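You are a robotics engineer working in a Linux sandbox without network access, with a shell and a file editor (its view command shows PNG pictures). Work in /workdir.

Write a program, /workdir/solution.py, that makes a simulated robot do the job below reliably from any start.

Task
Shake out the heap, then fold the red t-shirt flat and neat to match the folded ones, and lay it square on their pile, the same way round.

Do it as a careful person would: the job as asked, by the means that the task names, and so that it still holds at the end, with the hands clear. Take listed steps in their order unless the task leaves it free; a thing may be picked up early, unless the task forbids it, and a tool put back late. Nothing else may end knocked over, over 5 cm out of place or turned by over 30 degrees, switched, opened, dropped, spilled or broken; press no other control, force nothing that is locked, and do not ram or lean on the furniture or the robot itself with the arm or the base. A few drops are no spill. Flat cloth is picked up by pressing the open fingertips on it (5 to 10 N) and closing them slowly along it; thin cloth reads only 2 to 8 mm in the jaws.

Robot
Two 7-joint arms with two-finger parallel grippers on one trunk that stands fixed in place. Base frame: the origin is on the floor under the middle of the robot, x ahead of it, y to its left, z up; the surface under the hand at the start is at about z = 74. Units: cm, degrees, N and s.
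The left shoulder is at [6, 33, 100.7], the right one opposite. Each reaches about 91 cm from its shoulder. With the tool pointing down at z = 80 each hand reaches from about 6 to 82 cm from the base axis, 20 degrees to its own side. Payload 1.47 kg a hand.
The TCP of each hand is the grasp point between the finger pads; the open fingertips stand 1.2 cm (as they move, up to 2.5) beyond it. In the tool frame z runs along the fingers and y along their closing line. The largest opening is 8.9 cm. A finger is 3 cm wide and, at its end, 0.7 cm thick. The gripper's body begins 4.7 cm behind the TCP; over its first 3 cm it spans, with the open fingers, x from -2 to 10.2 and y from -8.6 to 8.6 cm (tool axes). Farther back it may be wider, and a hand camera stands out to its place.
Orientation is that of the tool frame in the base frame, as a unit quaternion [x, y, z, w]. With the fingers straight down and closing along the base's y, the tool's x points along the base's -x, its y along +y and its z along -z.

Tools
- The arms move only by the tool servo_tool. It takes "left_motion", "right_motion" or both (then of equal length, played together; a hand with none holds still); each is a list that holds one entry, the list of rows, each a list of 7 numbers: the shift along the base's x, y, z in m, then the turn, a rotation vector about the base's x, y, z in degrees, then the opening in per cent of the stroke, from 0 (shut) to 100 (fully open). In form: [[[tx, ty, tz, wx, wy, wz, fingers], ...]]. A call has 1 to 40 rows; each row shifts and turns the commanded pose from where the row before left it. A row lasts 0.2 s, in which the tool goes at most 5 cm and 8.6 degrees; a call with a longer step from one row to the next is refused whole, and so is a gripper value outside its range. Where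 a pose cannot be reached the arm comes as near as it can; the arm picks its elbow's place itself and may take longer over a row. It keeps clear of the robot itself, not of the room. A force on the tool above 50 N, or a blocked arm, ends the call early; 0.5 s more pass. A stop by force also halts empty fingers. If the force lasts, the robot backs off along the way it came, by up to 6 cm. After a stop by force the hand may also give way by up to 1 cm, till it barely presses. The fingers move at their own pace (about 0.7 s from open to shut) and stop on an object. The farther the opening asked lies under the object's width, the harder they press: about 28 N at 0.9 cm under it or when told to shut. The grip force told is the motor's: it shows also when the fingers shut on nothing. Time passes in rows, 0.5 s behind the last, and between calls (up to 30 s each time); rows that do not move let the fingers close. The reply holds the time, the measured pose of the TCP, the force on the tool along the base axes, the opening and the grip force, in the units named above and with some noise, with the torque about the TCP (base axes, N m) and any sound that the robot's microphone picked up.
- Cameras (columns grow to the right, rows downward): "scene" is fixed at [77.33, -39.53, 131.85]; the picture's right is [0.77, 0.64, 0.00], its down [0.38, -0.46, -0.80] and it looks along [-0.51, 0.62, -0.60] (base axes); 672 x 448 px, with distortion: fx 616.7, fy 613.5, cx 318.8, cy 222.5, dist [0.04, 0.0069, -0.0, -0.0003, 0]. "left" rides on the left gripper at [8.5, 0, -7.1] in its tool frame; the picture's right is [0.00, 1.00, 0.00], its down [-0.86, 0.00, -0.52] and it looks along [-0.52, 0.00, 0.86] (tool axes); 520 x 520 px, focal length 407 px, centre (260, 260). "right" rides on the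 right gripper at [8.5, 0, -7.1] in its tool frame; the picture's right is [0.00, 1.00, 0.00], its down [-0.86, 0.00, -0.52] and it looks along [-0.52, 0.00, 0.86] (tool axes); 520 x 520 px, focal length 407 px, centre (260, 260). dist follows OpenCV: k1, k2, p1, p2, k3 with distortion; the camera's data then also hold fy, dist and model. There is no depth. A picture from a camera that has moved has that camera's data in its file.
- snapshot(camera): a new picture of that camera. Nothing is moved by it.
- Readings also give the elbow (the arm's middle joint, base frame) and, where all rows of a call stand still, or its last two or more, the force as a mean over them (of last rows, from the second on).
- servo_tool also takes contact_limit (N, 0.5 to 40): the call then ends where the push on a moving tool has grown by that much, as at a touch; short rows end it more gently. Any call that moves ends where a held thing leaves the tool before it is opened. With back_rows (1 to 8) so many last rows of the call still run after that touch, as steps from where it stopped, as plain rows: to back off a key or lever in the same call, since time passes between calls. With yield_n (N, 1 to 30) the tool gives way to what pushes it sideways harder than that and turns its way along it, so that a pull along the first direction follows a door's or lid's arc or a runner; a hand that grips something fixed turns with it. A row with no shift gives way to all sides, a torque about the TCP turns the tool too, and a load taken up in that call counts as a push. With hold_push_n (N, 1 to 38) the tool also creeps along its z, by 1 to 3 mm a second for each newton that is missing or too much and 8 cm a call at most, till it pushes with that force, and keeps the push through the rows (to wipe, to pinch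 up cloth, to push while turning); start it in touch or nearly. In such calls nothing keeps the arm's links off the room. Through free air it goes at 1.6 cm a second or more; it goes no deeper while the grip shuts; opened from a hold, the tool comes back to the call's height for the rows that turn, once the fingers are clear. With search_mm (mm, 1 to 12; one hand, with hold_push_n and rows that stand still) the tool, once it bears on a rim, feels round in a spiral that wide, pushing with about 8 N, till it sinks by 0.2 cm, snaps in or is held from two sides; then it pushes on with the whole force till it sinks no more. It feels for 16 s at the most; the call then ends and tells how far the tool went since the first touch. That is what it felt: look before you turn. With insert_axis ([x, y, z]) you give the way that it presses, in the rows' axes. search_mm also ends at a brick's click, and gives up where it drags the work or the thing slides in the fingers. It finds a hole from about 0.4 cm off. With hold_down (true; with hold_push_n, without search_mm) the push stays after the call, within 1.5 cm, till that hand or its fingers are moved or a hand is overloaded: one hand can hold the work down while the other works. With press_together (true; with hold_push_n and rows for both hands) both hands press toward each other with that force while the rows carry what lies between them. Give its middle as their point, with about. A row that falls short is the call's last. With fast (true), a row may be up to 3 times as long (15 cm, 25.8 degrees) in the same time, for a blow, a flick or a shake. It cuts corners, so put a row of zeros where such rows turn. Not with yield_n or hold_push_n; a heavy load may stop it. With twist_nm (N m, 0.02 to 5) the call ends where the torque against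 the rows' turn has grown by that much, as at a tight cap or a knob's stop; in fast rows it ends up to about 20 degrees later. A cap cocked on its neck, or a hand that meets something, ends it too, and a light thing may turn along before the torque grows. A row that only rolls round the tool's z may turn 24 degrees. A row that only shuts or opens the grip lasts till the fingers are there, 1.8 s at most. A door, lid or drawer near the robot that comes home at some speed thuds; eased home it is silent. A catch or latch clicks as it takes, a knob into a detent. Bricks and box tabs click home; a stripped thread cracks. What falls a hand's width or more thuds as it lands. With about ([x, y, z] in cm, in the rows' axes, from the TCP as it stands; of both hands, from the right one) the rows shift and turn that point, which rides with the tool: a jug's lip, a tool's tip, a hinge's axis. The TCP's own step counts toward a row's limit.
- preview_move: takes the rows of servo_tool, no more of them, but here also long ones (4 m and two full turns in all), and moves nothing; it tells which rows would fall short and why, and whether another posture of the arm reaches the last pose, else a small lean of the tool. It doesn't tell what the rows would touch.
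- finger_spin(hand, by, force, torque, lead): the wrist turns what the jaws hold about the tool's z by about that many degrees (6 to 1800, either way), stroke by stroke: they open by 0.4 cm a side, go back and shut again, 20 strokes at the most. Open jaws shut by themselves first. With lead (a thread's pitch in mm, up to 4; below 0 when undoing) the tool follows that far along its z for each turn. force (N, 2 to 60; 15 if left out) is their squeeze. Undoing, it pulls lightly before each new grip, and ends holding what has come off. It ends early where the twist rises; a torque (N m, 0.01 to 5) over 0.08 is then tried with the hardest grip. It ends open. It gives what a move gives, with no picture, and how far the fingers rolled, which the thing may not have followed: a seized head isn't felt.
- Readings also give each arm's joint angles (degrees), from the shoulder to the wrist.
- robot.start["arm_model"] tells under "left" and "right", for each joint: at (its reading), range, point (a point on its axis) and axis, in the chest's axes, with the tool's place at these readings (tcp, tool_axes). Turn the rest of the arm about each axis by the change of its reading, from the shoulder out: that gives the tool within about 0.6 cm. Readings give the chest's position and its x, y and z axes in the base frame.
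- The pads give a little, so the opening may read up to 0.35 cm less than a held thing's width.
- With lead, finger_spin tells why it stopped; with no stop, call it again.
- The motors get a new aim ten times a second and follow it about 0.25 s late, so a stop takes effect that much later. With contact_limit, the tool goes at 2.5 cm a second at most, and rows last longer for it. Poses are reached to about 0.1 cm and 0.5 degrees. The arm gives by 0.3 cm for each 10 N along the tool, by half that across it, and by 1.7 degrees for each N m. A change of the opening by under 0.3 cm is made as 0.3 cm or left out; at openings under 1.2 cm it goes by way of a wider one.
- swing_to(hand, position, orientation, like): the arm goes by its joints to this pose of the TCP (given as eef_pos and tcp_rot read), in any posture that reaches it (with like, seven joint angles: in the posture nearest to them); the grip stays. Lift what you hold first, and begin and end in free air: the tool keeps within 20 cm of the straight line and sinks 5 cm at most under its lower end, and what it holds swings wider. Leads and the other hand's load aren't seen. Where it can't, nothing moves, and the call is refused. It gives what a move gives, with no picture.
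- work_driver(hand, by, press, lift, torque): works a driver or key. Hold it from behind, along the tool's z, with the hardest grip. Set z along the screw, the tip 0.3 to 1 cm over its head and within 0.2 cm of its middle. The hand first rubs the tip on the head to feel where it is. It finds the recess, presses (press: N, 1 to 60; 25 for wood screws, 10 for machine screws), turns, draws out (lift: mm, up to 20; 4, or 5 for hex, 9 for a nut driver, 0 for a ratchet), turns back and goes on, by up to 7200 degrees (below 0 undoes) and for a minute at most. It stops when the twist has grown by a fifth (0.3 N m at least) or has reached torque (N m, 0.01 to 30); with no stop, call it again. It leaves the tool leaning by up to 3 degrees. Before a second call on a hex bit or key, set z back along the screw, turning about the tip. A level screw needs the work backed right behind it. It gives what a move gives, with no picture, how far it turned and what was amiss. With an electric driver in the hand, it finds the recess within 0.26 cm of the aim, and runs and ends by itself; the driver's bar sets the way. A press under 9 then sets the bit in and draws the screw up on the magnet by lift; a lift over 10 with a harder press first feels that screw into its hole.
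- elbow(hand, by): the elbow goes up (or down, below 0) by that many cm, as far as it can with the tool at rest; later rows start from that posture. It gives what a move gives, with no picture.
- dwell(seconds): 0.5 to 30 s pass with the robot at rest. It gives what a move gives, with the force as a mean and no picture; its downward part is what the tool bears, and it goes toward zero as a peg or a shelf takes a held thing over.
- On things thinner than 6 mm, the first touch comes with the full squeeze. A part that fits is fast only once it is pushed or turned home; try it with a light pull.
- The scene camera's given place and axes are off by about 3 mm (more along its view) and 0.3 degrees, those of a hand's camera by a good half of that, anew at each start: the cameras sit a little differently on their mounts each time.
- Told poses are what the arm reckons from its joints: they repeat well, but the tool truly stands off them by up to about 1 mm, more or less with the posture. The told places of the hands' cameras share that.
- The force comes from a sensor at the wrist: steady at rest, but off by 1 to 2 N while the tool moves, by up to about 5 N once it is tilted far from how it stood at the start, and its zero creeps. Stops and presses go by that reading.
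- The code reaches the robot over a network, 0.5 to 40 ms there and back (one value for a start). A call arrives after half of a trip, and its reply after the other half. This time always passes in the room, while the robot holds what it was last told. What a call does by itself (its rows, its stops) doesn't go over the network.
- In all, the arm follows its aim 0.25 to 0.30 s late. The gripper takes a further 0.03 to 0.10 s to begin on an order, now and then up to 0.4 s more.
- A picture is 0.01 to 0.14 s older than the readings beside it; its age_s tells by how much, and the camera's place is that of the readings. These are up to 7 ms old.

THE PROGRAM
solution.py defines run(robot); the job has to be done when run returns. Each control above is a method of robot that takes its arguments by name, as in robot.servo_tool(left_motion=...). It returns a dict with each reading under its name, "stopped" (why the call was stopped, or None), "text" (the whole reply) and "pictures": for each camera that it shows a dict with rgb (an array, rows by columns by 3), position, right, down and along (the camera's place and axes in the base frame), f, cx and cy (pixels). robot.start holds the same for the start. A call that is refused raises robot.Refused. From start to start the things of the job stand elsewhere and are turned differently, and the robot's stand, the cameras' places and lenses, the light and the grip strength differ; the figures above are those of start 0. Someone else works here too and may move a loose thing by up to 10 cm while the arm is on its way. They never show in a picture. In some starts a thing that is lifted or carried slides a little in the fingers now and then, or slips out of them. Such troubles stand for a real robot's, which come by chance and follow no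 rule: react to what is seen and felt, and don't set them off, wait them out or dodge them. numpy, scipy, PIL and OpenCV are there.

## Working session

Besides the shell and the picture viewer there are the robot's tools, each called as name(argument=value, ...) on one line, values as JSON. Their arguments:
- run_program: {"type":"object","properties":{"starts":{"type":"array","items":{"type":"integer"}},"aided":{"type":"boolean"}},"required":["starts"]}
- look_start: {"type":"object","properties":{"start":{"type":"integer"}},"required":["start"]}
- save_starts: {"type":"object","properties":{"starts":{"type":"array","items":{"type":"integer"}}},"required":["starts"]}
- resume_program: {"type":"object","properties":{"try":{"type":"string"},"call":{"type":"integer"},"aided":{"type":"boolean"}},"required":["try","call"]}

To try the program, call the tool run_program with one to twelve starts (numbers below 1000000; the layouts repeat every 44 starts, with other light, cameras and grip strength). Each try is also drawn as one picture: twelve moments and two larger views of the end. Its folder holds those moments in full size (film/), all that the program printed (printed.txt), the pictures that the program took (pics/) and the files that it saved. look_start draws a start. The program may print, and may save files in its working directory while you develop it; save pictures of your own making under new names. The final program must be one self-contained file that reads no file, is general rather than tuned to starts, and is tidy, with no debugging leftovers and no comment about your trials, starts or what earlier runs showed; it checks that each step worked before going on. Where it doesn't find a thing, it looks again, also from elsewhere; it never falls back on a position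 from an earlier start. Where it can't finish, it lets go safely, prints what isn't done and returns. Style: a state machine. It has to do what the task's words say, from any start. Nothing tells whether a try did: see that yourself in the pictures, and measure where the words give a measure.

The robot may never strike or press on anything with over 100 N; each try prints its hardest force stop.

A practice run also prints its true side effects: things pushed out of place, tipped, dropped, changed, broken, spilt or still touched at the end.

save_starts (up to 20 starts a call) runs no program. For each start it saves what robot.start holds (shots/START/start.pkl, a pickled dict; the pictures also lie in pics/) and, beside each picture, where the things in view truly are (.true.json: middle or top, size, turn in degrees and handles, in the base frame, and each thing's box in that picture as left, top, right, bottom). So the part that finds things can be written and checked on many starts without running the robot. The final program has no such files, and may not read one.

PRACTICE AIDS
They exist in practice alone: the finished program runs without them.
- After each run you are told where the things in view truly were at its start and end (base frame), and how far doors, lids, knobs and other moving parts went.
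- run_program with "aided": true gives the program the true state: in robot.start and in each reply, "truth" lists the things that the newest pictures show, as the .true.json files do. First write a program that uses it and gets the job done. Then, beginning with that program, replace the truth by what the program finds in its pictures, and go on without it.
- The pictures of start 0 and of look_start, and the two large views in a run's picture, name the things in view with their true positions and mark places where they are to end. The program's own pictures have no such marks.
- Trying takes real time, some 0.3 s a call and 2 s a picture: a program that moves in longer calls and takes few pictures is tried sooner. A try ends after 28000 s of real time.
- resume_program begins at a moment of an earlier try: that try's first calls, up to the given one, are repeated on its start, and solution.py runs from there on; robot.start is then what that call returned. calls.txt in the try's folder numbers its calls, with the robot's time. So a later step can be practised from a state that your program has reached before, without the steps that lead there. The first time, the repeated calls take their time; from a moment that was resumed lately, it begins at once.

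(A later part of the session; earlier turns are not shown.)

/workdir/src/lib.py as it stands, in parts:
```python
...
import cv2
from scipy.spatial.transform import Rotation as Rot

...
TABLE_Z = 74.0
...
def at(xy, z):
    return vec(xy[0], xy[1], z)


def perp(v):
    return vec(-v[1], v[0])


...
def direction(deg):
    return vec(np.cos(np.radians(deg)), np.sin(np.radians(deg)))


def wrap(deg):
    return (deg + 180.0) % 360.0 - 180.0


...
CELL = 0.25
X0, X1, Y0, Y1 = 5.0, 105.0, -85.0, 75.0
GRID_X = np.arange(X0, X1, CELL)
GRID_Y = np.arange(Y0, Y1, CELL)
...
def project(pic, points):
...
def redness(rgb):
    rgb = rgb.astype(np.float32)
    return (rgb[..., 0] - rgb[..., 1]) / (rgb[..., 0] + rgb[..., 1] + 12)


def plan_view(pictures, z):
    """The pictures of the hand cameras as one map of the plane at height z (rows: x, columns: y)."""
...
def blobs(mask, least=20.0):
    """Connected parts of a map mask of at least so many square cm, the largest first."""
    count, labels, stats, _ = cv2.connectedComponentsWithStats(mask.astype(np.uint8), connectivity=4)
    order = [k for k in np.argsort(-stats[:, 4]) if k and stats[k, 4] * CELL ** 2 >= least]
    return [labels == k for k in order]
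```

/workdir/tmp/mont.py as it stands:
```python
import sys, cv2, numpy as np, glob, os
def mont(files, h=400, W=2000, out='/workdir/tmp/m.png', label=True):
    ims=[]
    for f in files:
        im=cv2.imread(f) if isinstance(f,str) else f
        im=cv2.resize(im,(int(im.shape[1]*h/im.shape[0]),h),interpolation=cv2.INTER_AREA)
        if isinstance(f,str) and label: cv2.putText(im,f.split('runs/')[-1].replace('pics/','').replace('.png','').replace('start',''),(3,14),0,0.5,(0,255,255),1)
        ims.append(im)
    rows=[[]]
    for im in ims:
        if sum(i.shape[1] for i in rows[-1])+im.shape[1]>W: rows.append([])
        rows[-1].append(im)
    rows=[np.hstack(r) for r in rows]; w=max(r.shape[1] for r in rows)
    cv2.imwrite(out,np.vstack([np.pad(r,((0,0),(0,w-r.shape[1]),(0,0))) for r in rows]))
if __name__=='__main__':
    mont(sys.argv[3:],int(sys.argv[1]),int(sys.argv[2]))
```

View /workdir/tmp/m.png

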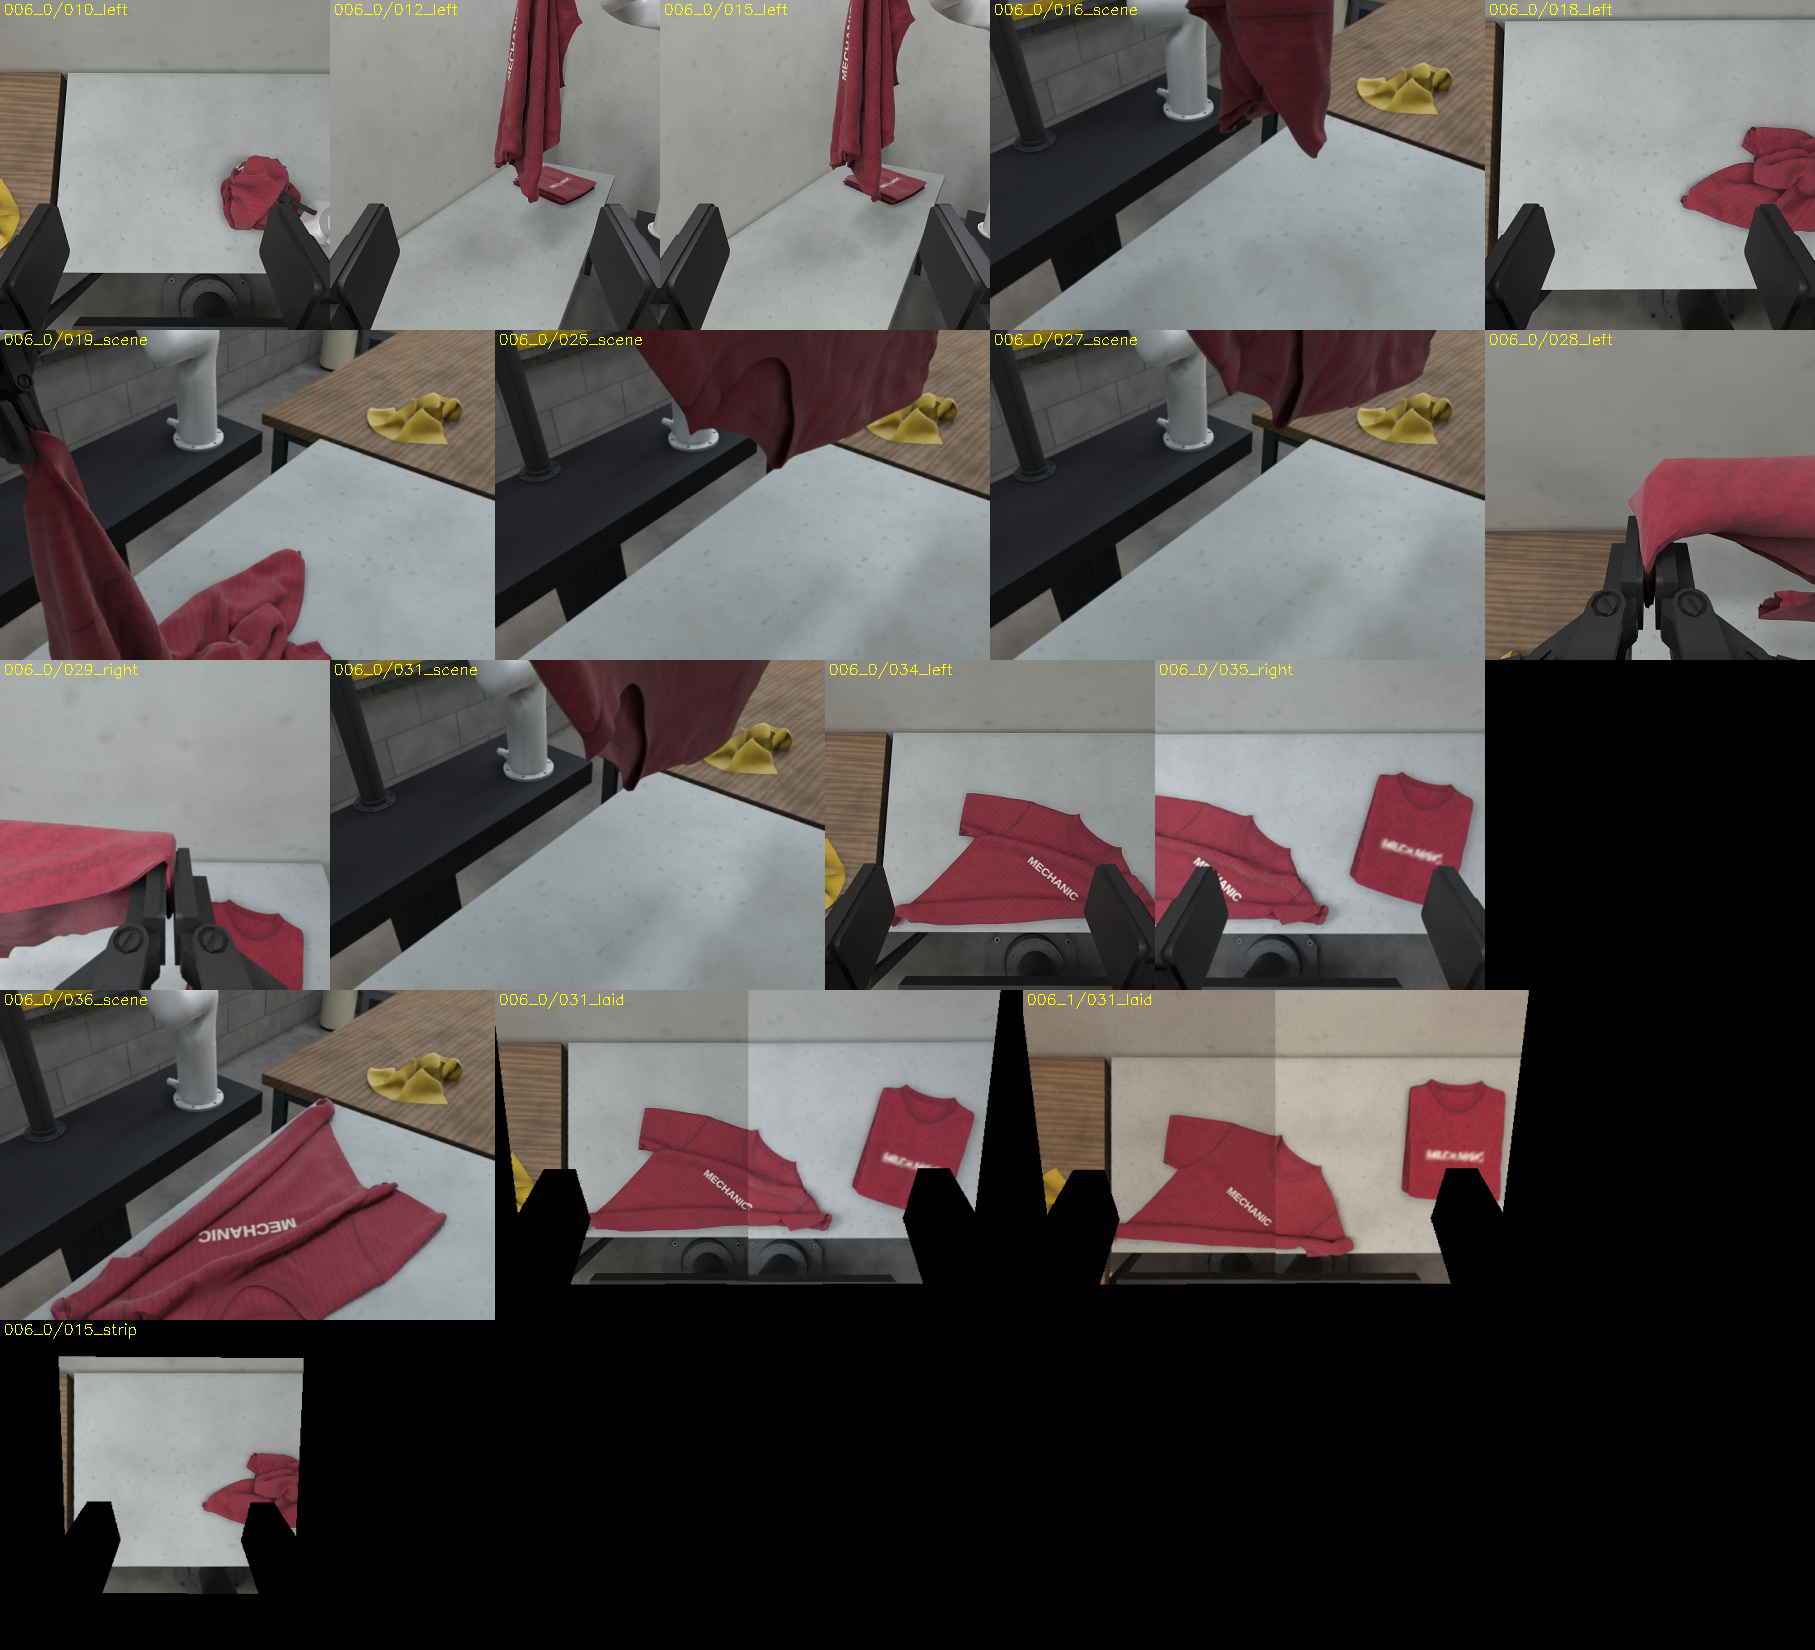

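```bash
cd /workdir; python3 -c "
import cv2,numpy as np
a=[cv2.resize(cv2.imread(f'runs/006_start{i}/031_laid.png')[110:330,70:430],None,fx=2.7,fy=2.7,interpolation=cv2.INTER_CUBIC) for i in (0,1)]
b=[cv2.resize(cv2.imread(f'runs/006_start{i}/pics/036_scene.png'),(972,648),interpolation=cv2.INTER_CUBIC) for i in (0,1)]
cv2.imwrite('tmp/m.png',np.vstack([np.hstack(a),np.hstack(b)]))
"
```

```text
(no output)
```

View /workdir/tmp/m.png

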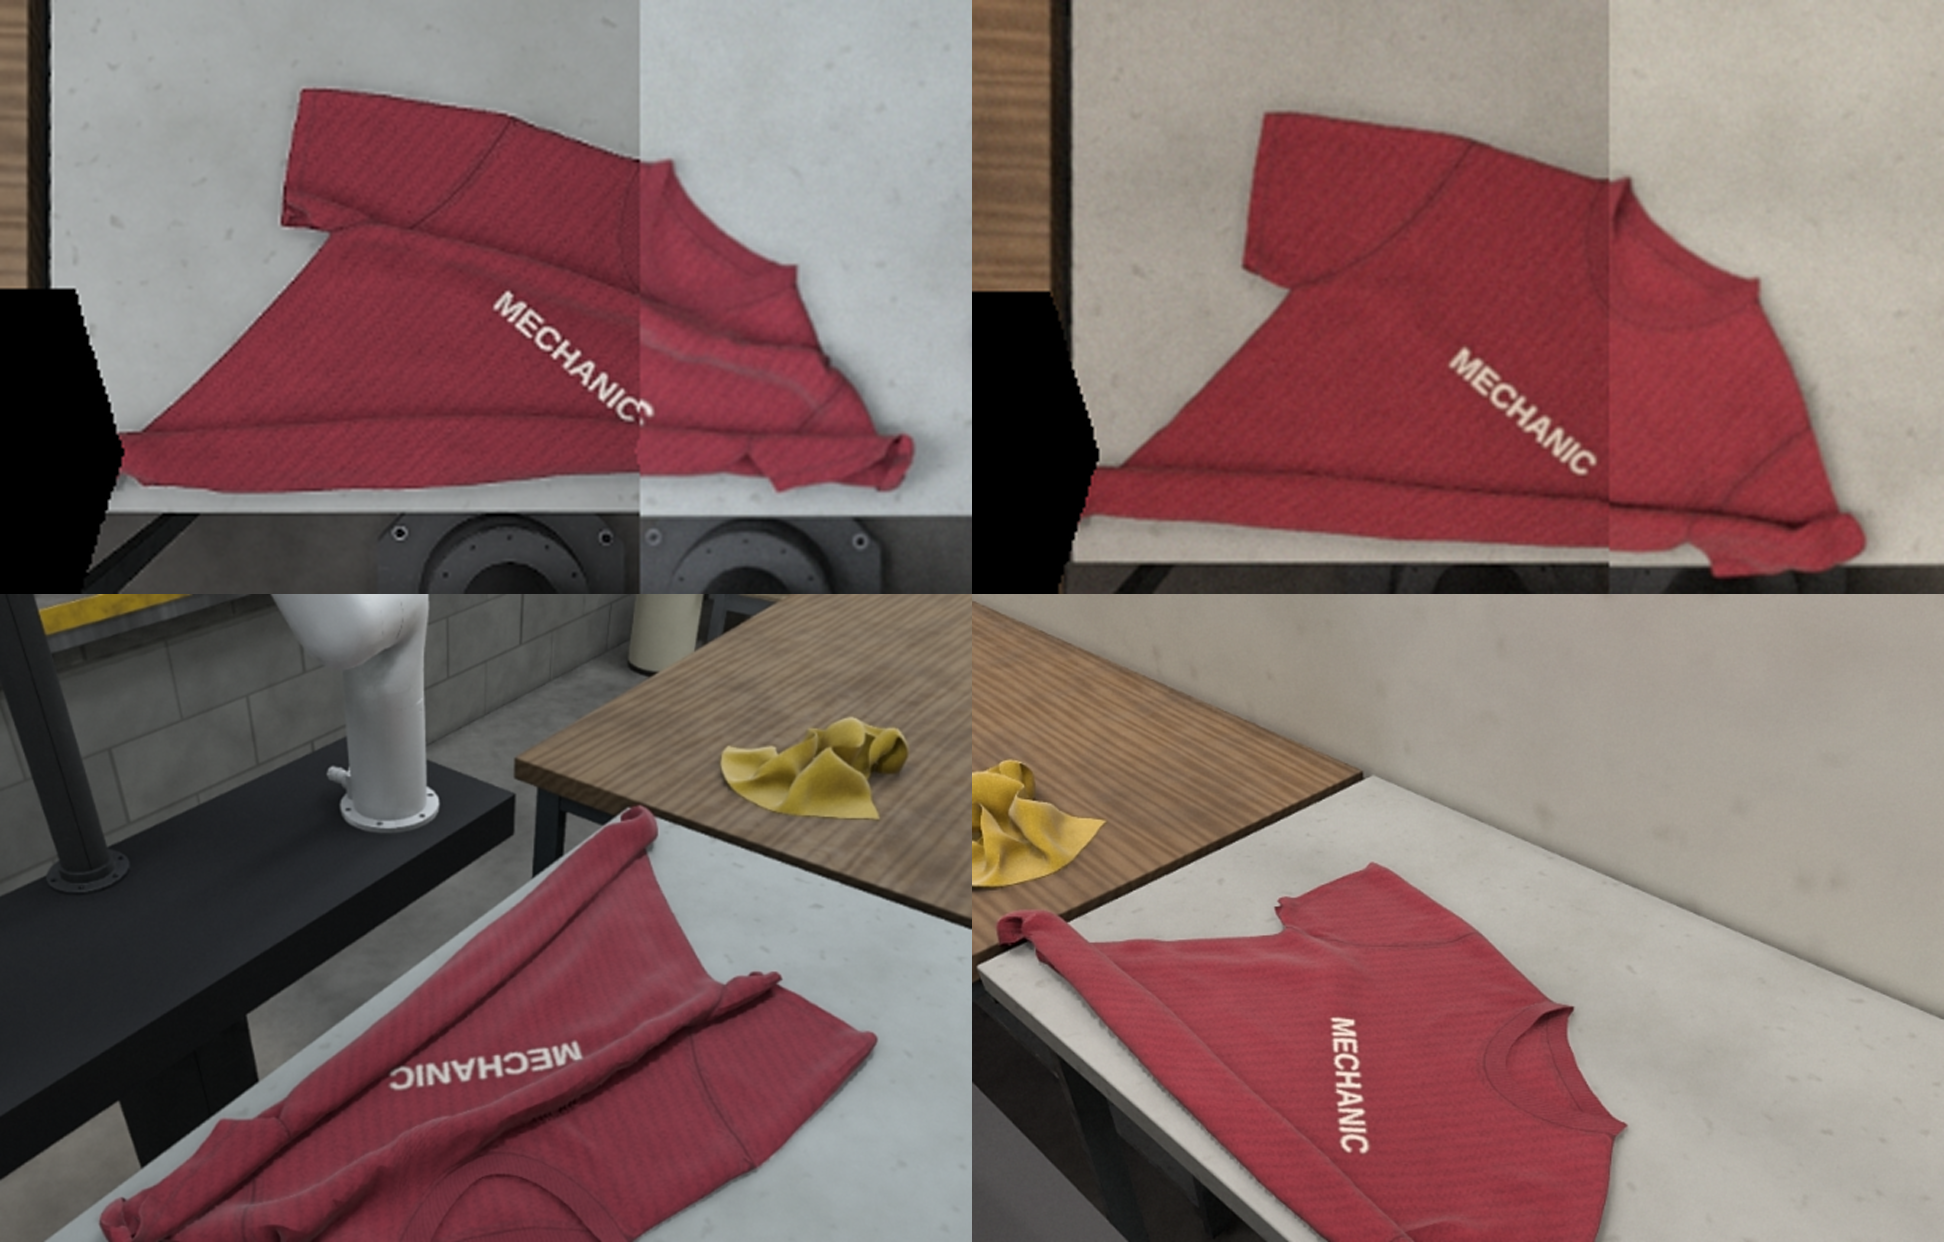

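```bash
cd /workdir; cat > tmp/t2.py <<'EOF'
import sys; sys.path.insert(0,'src')
import pickle, glob, json
from lib import *
ims=[]
for f,c,yaw in [('runs/006_start0/s004_right.pkl',(56.4,-51.2),-106),('runs/006_start0/s030_right.pkl',(56.4,-51.2),-106),('runs/006_start1/s004_right.pkl',None,None)]:
    d=pickle.load(open(f,'rb')); pic=d['pic']
    t=[t for t in d['truth'] if 'folded' in t['name']]; print(t)
    t=max(t,key=lambda t:t['centre'][2]); c=np.array(t['centre'][:2]); a=direction(t['yaw']+90)
    u=np.arange(22,-22,-1/15)[:,None,None]; v=np.arange(20,-20,-1/15)[None,:,None]
    P=c+u*a+v*perp(a); P=np.concatenate([P,np.full(P.shape[:2]+(1,),77.7)],-1)
    U,V=project(pic,P); im=cv2.remap(pic['rgb'],U.astype('f4'),V.astype('f4'),cv2.INTER_CUBIC)
    cv2.rectangle(im,(int(15*(20-14.3)),int(15*(22-18.6))),(int(15*34.3),int(15*40.6)),(0,255,0),1)
    ims.append(im)
cv2.imwrite('tmp/m.png',np.hstack(ims)[...,::-1])
EOF
python3 tmp/t2.py
```

```text
[]Traceback (most recent call last):
  File "/workdir/tmp/t2.py", line 8, in <module>
    t=max(t,key=lambda t:t['centre'][2]); c=np.array(t['centre'][:2]); a=direction(t['yaw']+90)
ValueError: max() iterable argument is empty
```

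View /workdir/tmp/m.png

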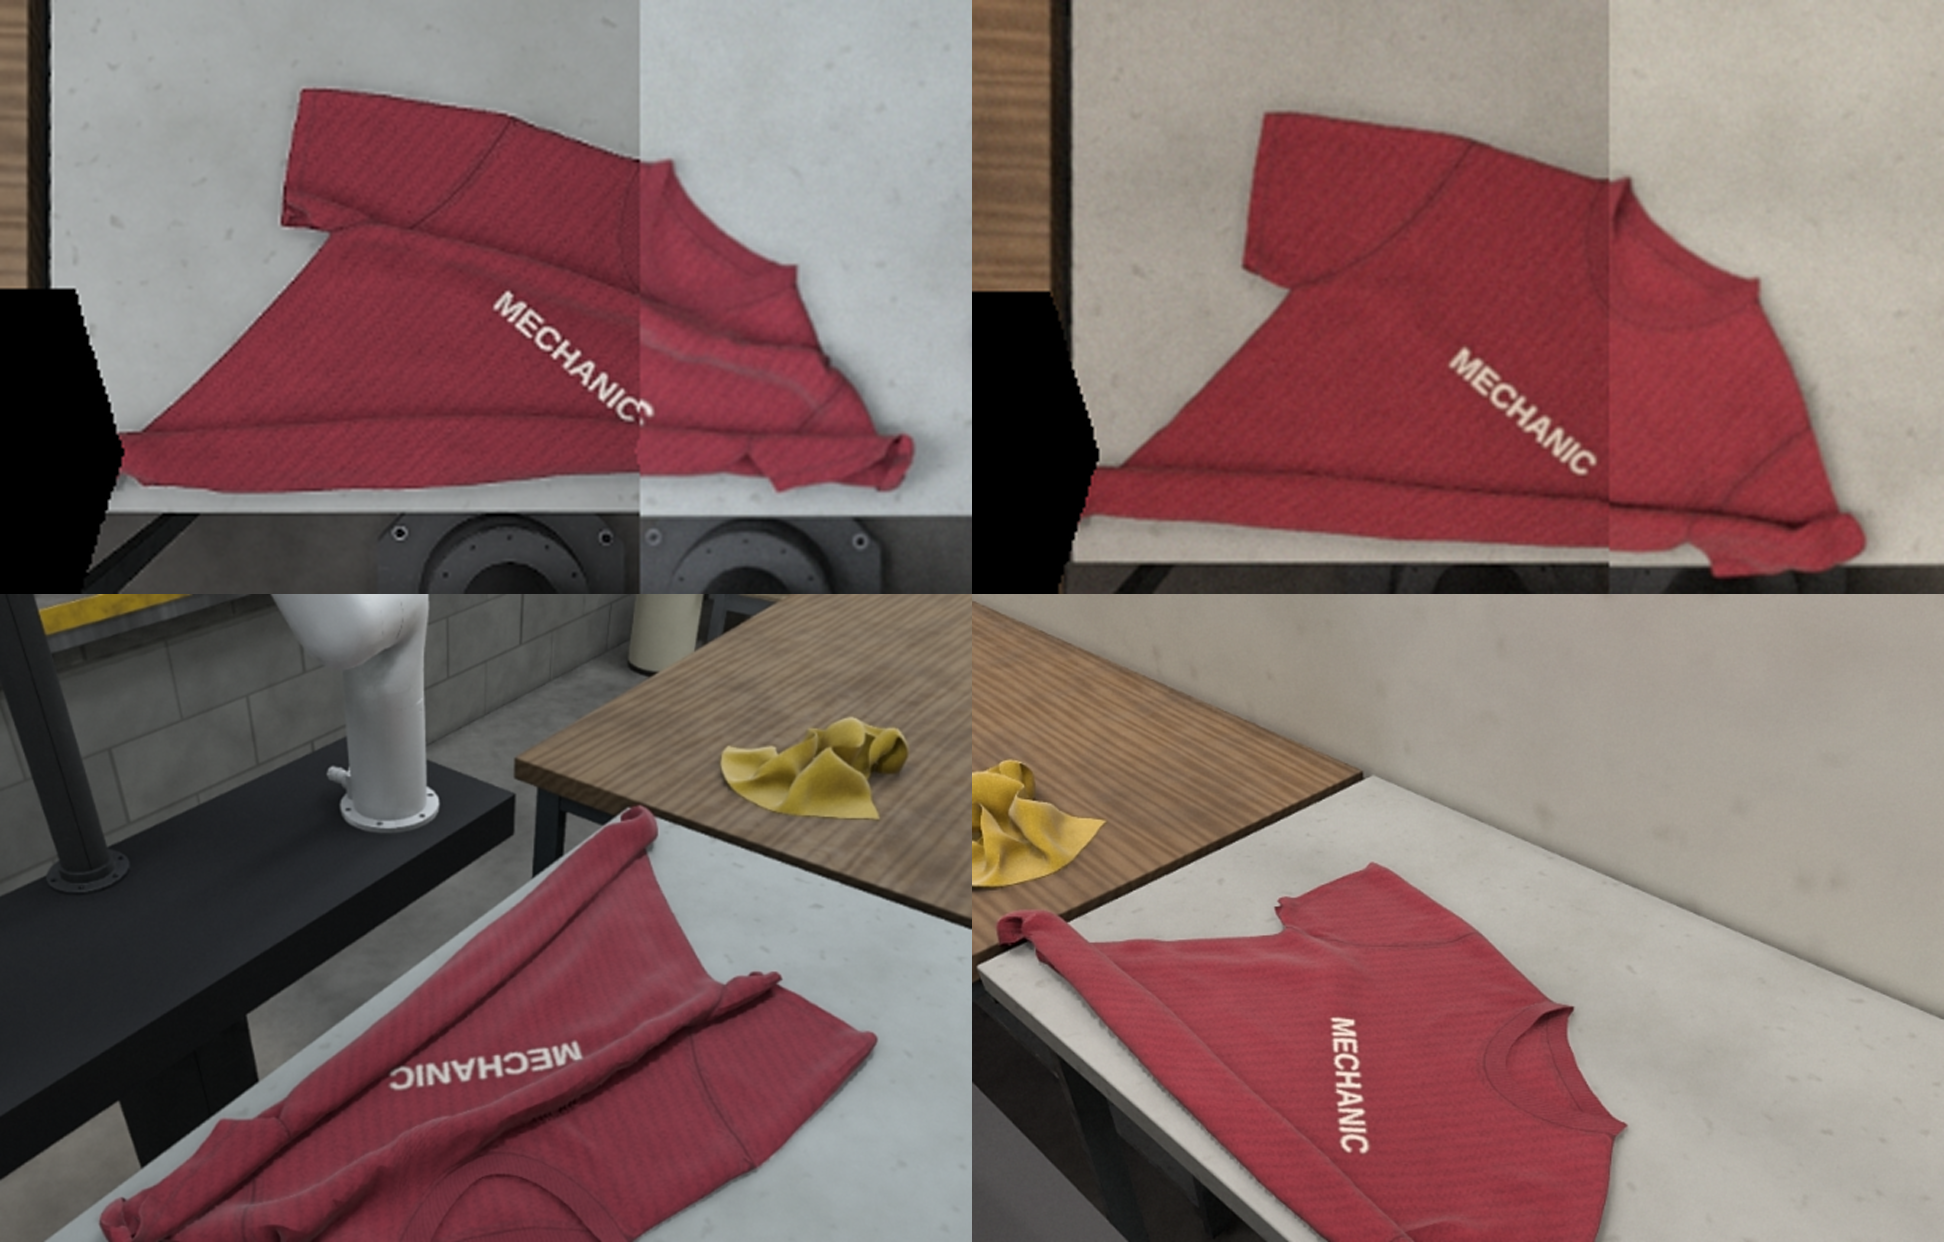

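```bash
cd /workdir; cat > tmp/t2.py <<'EOF'
import sys; sys.path.insert(0,'src')
import pickle, glob, json
from lib import *
ims=[]
for f,c,yaw in [('runs/006_start0/s030_right.pkl',(56.4,-51.2),-106),('runs/006_start0/s029_left.pkl',(56.4,-5),-106),('runs/006_start1/s004_right.pkl',(51,-55),-90)]:
    d=pickle.load(open(f,'rb')); pic=d['pic']
    print([t['name'] for t in d['truth']])
    c=np.array(c); a=direction(yaw+90)
    u=np.arange(22,-22,-1/15)[:,None,None]; v=np.arange(20,-20,-1/15)[None,:,None]
    P=c+u*a+v*perp(a); P=np.concatenate([P,np.full(P.shape[:2]+(1,),77.7)],-1)
    U,V=project(pic,P); im=cv2.remap(pic['rgb'],U.astype('f4'),V.astype('f4'),cv2.INTER_CUBIC)
    cv2.rectangle(im,(int(15*(20-14.3)),int(15*(22-18.6))),(int(15*34.3),int(15*40.6)),(0,255,0),1)
    ims.append(im)
cv2.imwrite('tmp/m.png',np.hstack([ims[0],ims[2]])[...,::-1])
EOF
python3 tmp/t2.py
```

```text
['red work t-shirt']
['red work t-shirt']
['red work t-shirt']
```

View /workdir/tmp/m.png

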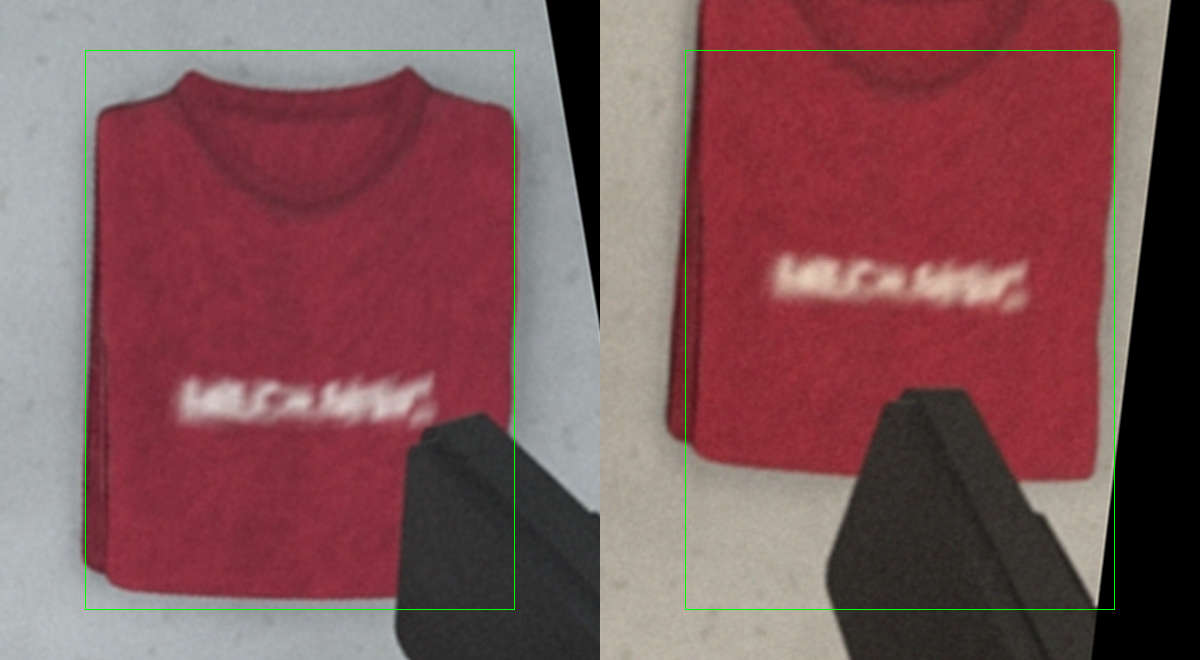

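```bash
cd /workdir; cat > tmp/t3.py <<'EOF'
import sys; sys.path.insert(0,'src')
import pickle
from lib import *
ims=[]
for f in ['runs/006_start1/s029_left.pkl']:
    pic=pickle.load(open(f,'rb'))['pic']
    c=np.array([56.2,-8.3]); a=direction(-42)
    S=14
    u=np.arange(5,-70,-1/S)[:,None,None]; v=np.arange(45,-45,-1/S)[None,:,None]
    P=c+u*a+v*perp(a); P=np.concatenate([P,np.full(P.shape[:2]+(1,),74.3)],-1)
    U,V=project(pic,P); im=cv2.remap(pic['rgb'],U.astype('f4'),V.astype('f4'),cv2.INTER_CUBIC)
    for k in range(0,90,5):
        col=(0,255,0) if k!=45 else (255,255,0)
        cv2.line(im,(k*S,0),(k*S,2000),col,1); cv2.line(im,(0,k*S),(2000,k*S),(0,255,0),1)
        cv2.putText(im,str(45-k),(k*S+2,12),0,.45,(0,0,255)); cv2.putText(im,str(k-5),(2,k*S-2),0,.45,(0,0,255))
    ims.append(im)
cv2.imwrite('tmp/m.png',np.hstack(ims)[...,::-1])
EOF
python3 tmp/t3.py
```

```text
(no output)
```

View /workdir/tmp/m.png

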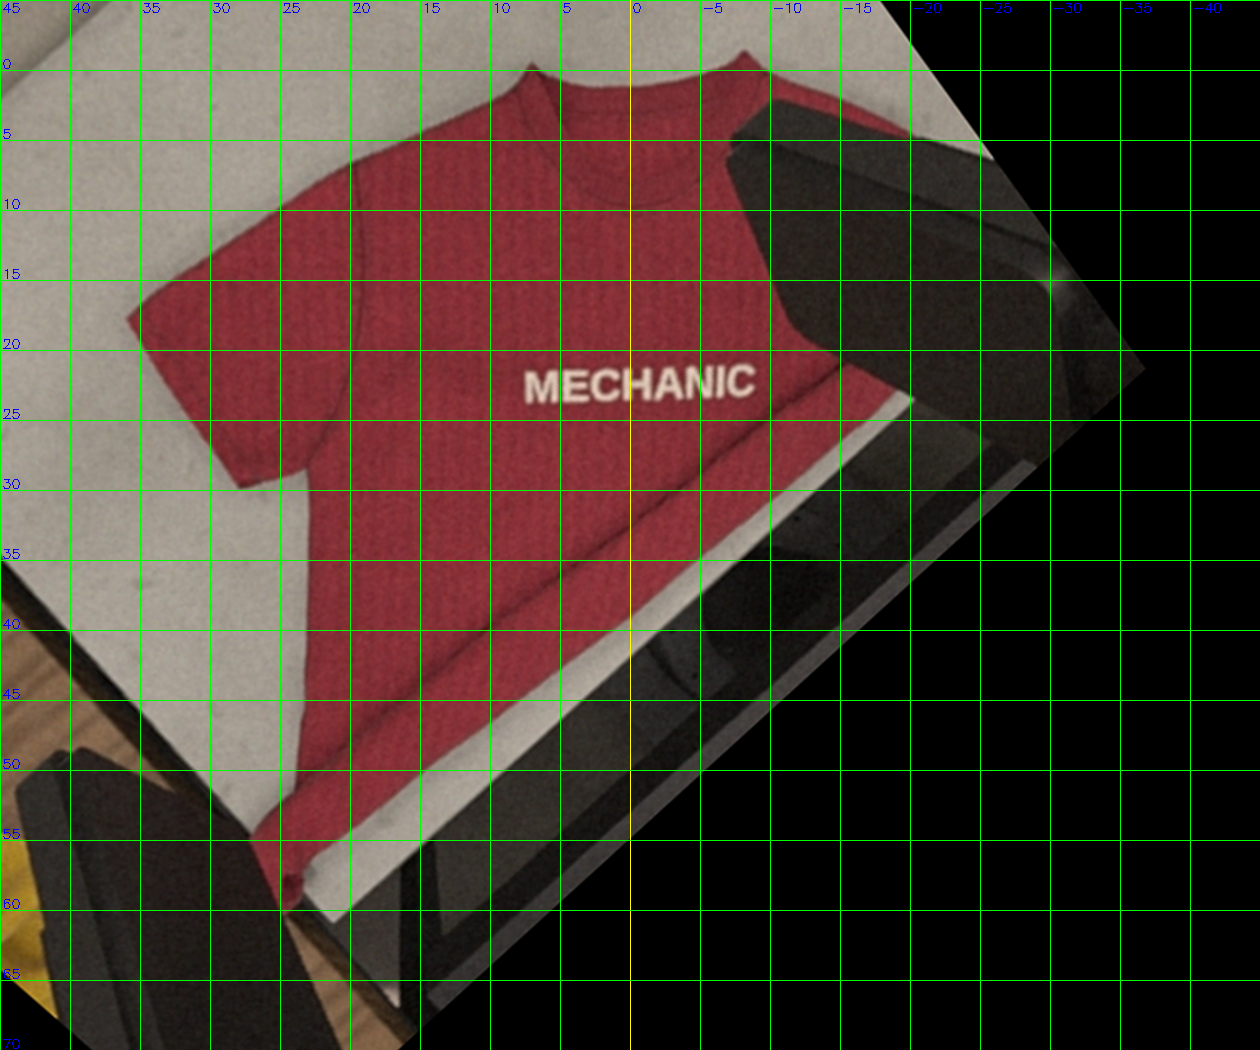

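```bash
cd /workdir; python3 - <<'EOF'
s=open('src/lib.py').read()
s=s.replace("from scipy.spatial.transform import Rotation as Rot","from scipy import ndimage\nfrom scipy.spatial import cKDTree\nfrom scipy.spatial.transform import Rotation as Rot")
s+='''

def cells(points):
    points = np.atleast_2d(points)
    i = np.clip(np.round((points[:, 0] - X0) / CELL).astype(int), 0, len(GRID_X) - 1)
    j = np.clip(np.round((points[:, 1] - Y0) / CELL).astype(int), 0, len(GRID_Y) - 1)
    return i, j


def polygon_mask(points, margin=0.0):
    mask = np.zeros((len(GRID_X), len(GRID_Y)), np.uint8)
    i, j = cells(points)
    cv2.fillPoly(mask, [np.stack([j, i], 1)], 1)
    return grown(mask, margin)


def grown(mask, margin):
    return cv2.distanceTransform((mask == 0).astype(np.uint8), cv2.DIST_L2, 3) * CELL <= margin


def normals_of(ring, reach):
    tangent = np.roll(ring, -reach, 0) - np.roll(ring, reach, 0)
    turning = np.sign(np.sum(ring[:, 0] * tangent[:, 1] - ring[:, 1] * tangent[:, 0]))
    return turning * tangent[:, ::-1] * (1, -1) / np.maximum(np.linalg.norm(tangent, axis=1, keepdims=True), 1e-6)


def rim(mask, known):
    """Points of a blob's outline and their outward normals, where the map shows what lies beyond."""
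    contour = max(cv2.findContours(mask.astype(np.uint8), cv2.RETR_EXTERNAL, cv2.CHAIN_APPROX_NONE)[0], key=len)[:, 0]
    ring = ndimage.uniform_filter1d(np.stack([GRID_X[contour[:, 1]], GRID_Y[contour[:, 0]]], 1), 3, axis=0, mode='wrap')
    normals = normals_of(ring, 4)
    ring = ring + normals * CELL / 2
    keep = known[cells(ring + 0.6 * normals)] & (np.arange(len(ring)) % 2 == 0)
    return ring[keep], normals[keep]


class Frame:
    """A garment's place on the table: its first axis points to the collar, its second to the left of that."""

    def __init__(self, origin, angle):
        self.origin, self.angle = np.array(origin, float), wrap(angle)
        self.up = direction(angle)
        self.axes = np.stack([self.up, perp(self.up)])

    def world(self, points):
        return self.origin + np.asarray(points, float) @ self.axes

    def local(self, points):
        return (np.asarray(points, float) - self.origin) @ self.axes.T


class Outline:
    """A symmetric garment outline, given by its left half, that can be fitted to the rim of a blob."""

    def __init__(self, half):
        half = np.array(half, float)
        self.corners = np.vstack([half, half[-2:0:-1] * (1, -1)])
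        closed = np.vstack([self.corners, self.corners[:1]])
        run = np.r_[0, np.cumsum(np.linalg.norm(np.diff(closed, axis=0), axis=1))]
        steps = np.arange(0, run[-1], 0.5)
        self.points = np.stack([np.interp(steps, run, closed[:, k]) for k in (0, 1)], 1)
        self.normals = normals_of(self.points, 2)
        self.tree = cKDTree(np.hstack([self.points, 2.5 * self.normals]))

    def guesses(self, points, normals, count=8):
        """The frames for which most pairs of like-directed outline points vote."""
        points, normals = points[::3], normals[::3]
        found = []
        for angle in range(0, 360, 5):
            axes = Frame((0, 0), angle).axes
            i, j = np.nonzero(normals @ (self.normals[::3] @ axes).T > 0.95)
            shift = points[i] - self.points[::3][j] @ axes
            low = shift.min(0)
            index = ((shift - low) / 1.5).astype(int)
            votes = np.zeros(index.max(0) + 1, np.float32)
            np.add.at(votes, tuple(index.T), 1)
            votes = cv2.GaussianBlur(votes, (3, 3), 0.8)
            peak = np.unravel_index(votes.argmax(), votes.shape)
            found.append((votes.max(), Frame(low + 1.5 * (np.array(peak) + 0.5), angle)))
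        chosen = []
        for _, frame in sorted(found, key=lambda item: -item[0]):
            if all(abs(wrap(frame.angle - other.angle)) > 12 for other in chosen):
                chosen.append(frame)
        return chosen[:count]

    def refine(self, frame, points, normals, weights=1.0):
        for scale in (2.5, 2.0, 1.5, 1.2, 1.0, 0.8, 0.8, 0.8):
            local = frame.local(points)
            distance, k = self.tree.query(np.hstack([local, 2.5 * normals @ frame.axes.T]))
            n = self.normals[k]
            w = np.sqrt(np.exp(-0.5 * (distance / (1.5 * scale)) ** 2) * weights)
            design = np.column_stack([n, local[:, 0] * n[:, 1] - local[:, 1] * n[:, 0]]) * w[:, None]
            error = np.sum((local - self.points[k]) * n, 1) * w
            step = np.linalg.solve(design.T @ design + np.diag([0.1, 0.1, 10.0]), design.T @ error)
            frame = Frame(frame.world(step[:2]), frame.angle + np.degrees(step[2]))
        return frame

    def misses(self, frame, points, normals):
        """For each point of the outline, how far it is from a rim point that faces the same way."""
        tree = cKDTree(np.hstack([frame.local(points), 2.5 * normals @ frame.axes.T]))
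        return tree.query(np.hstack([self.points, 2.5 * self.normals]))[0]

    def fit(self, mask, known, outside_cost=0.15):
        """The best frame, and a score: cm of matched outline less a cost for cloth outside it."""
        points, normals = rim(mask, known)
        best = (None, -np.inf)
        for frame in self.guesses(points, normals):
            frame = self.refine(frame, points, normals)
            matched = 0.5 * np.sum(np.exp(-0.5 * (self.misses(frame, points, normals) / 1.3) ** 2))
            outside = np.sum(mask & ~polygon_mask(frame.world(self.corners), 2.0)) * CELL ** 2
            best = max(best, (frame, matched - outside_cost * outside), key=lambda item: item[1])
        return best


# Outlines in cm. The shirt's origin is between the tips of its collar, a folded one's at its middle.
SHIRT_LENGTH, BODY_HALF = 63.5, 24.3
SHIRT = Outline([(-1.7, 0), (-1.3, 4), (0, 7.5), (-1.9, 9.2), (-6.6, 20.3), (-17.2, 37), (-29.8, 29.4),
                 (-28.4, BODY_HALF), (-SHIRT_LENGTH, BODY_HALF), (-SHIRT_LENGTH, 0)])
FOLDED = Outline([(15.9, 0), (16.2, 4), (17.4, 7.2), (16.0, 8.7), (14.7, 13.7), (-17.4, 13.3), (-17.9, 0)])
PILE_Z = 77.7


class Table:
    """The near, far and left edges of the table top."""

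    def __init__(self, pictures):
        colour, seen = plan_view(pictures, TABLE_Z)
        light = np.where(seen & (redness(colour) < 0.22), colour[..., 2].astype(float), np.nan)
        self.near = self.edge(light[:, (GRID_Y > 14) & (GRID_Y < 40)], GRID_X, 14, 45, +1)
        self.far = self.edge(light[:, (GRID_Y > 0) & (GRID_Y < 40)], GRID_X, self.near + 45, self.near + 68, -1)
        rows = (GRID_X > self.near + 22) & (GRID_X < self.far - 3)
        self.left = self.edge(light[rows].T, GRID_Y, 30, 72, -1)

    @staticmethod
    def edge(light, axis, low, high, sign):
        change = np.nan_to_num(sign * (light[4:] - light[:-4]) / (light[4:] + light[:-4] + 30)).mean(1)
        where = axis[2:-2]
        return float(where[np.argmax(np.where((where > low) & (where < high), change, -np.inf))])

    def region(self, margin):
        x, y = GRID_X[:, None], GRID_Y[None, :]
        return (x > self.near - margin) & (x < self.far + 3) & (y < self.left + margin)


def red_blobs(colour, region, least):
    red = (redness(cv2.GaussianBlur(colour, (3, 3), 0.6)) > 0.25) & region
    return blobs(ndimage.binary_fill_holes(ndimage.binary_opening(red)), least)
'''
open('src/lib.py','w').write(s)
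EOF
cat > tmp/t4.py <<'EOF'
import sys; sys.path.insert(0,'src'); sys.path.insert(0,'tmp')
import pickle, time
from lib import *
from mont import mont
def draw(colour, polys, S=2):
    im=cv2.resize(colour,None,fx=S,fy=S,interpolation=cv2.INTER_CUBIC)
    for P in polys:
        cv2.polylines(im,[np.round(((P-(X0,Y0))/CELL*S+(S-1)/2)[:,::-1]).astype(int)],True,(0,255,0),1)
    return np.ascontiguousarray(im[::-1,::-1,::-1])
if __name__=='__main__':
  ims=[]
  for r in (0,1):
    L=lambda n:pickle.load(open(f'runs/006_start{r}/s{n}.pkl','rb'))['pic']
    t=time.time()
    T=Table([L('003_left'),L('004_right')]); print(vars(T),time.time()-t)
    col,seen=plan_view([L('004_right')],PILE_Z)
    best=max((FOLDED.fit(m,seen,0.02) for m in red_blobs(col,T.region(0),300)),key=lambda a:a[1]); pile=best[0]; print(pile.origin,pile.angle,best[1],time.time()-t)
    col,seen=plan_view([L('029_left'),L('030_right')],74.4)
    known=seen&~polygon_mask(pile.world(FOLDED.corners),3)&T.region(10)
    m=red_blobs(col,known,200)[0]
    f,sc=SHIRT.fit(m,known); print(f.origin,f.angle,sc,time.time()-t)
    ims.append(draw(col,[f.world(SHIRT.corners),pile.world(FOLDED.corners)]))
  mont(ims,600)
EOF
python3 tmp/t4.py
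```

```text
{'near': 30.0, 'far': 89.25, 'left': 53.0} 0.04621767997741699
[ 56.30118235 -51.10050814] -18.2337835825615 91.90991007471538 0.12440967559814453
[57.54255439 -9.85620728] -43.562844070693075 90.19571305077734 0.21239972114562988
{'near': 25.0, 'far': 84.75, 'left': 48.5} 0.03727149963378906
[ 58.91173214 -54.77353122] -3.6089092691237568 94.46604488173824 0.11515021324157715
[56.24081309 -9.17862421] -40.776715817320564 112.46524422451438 0.20475554466247559
```

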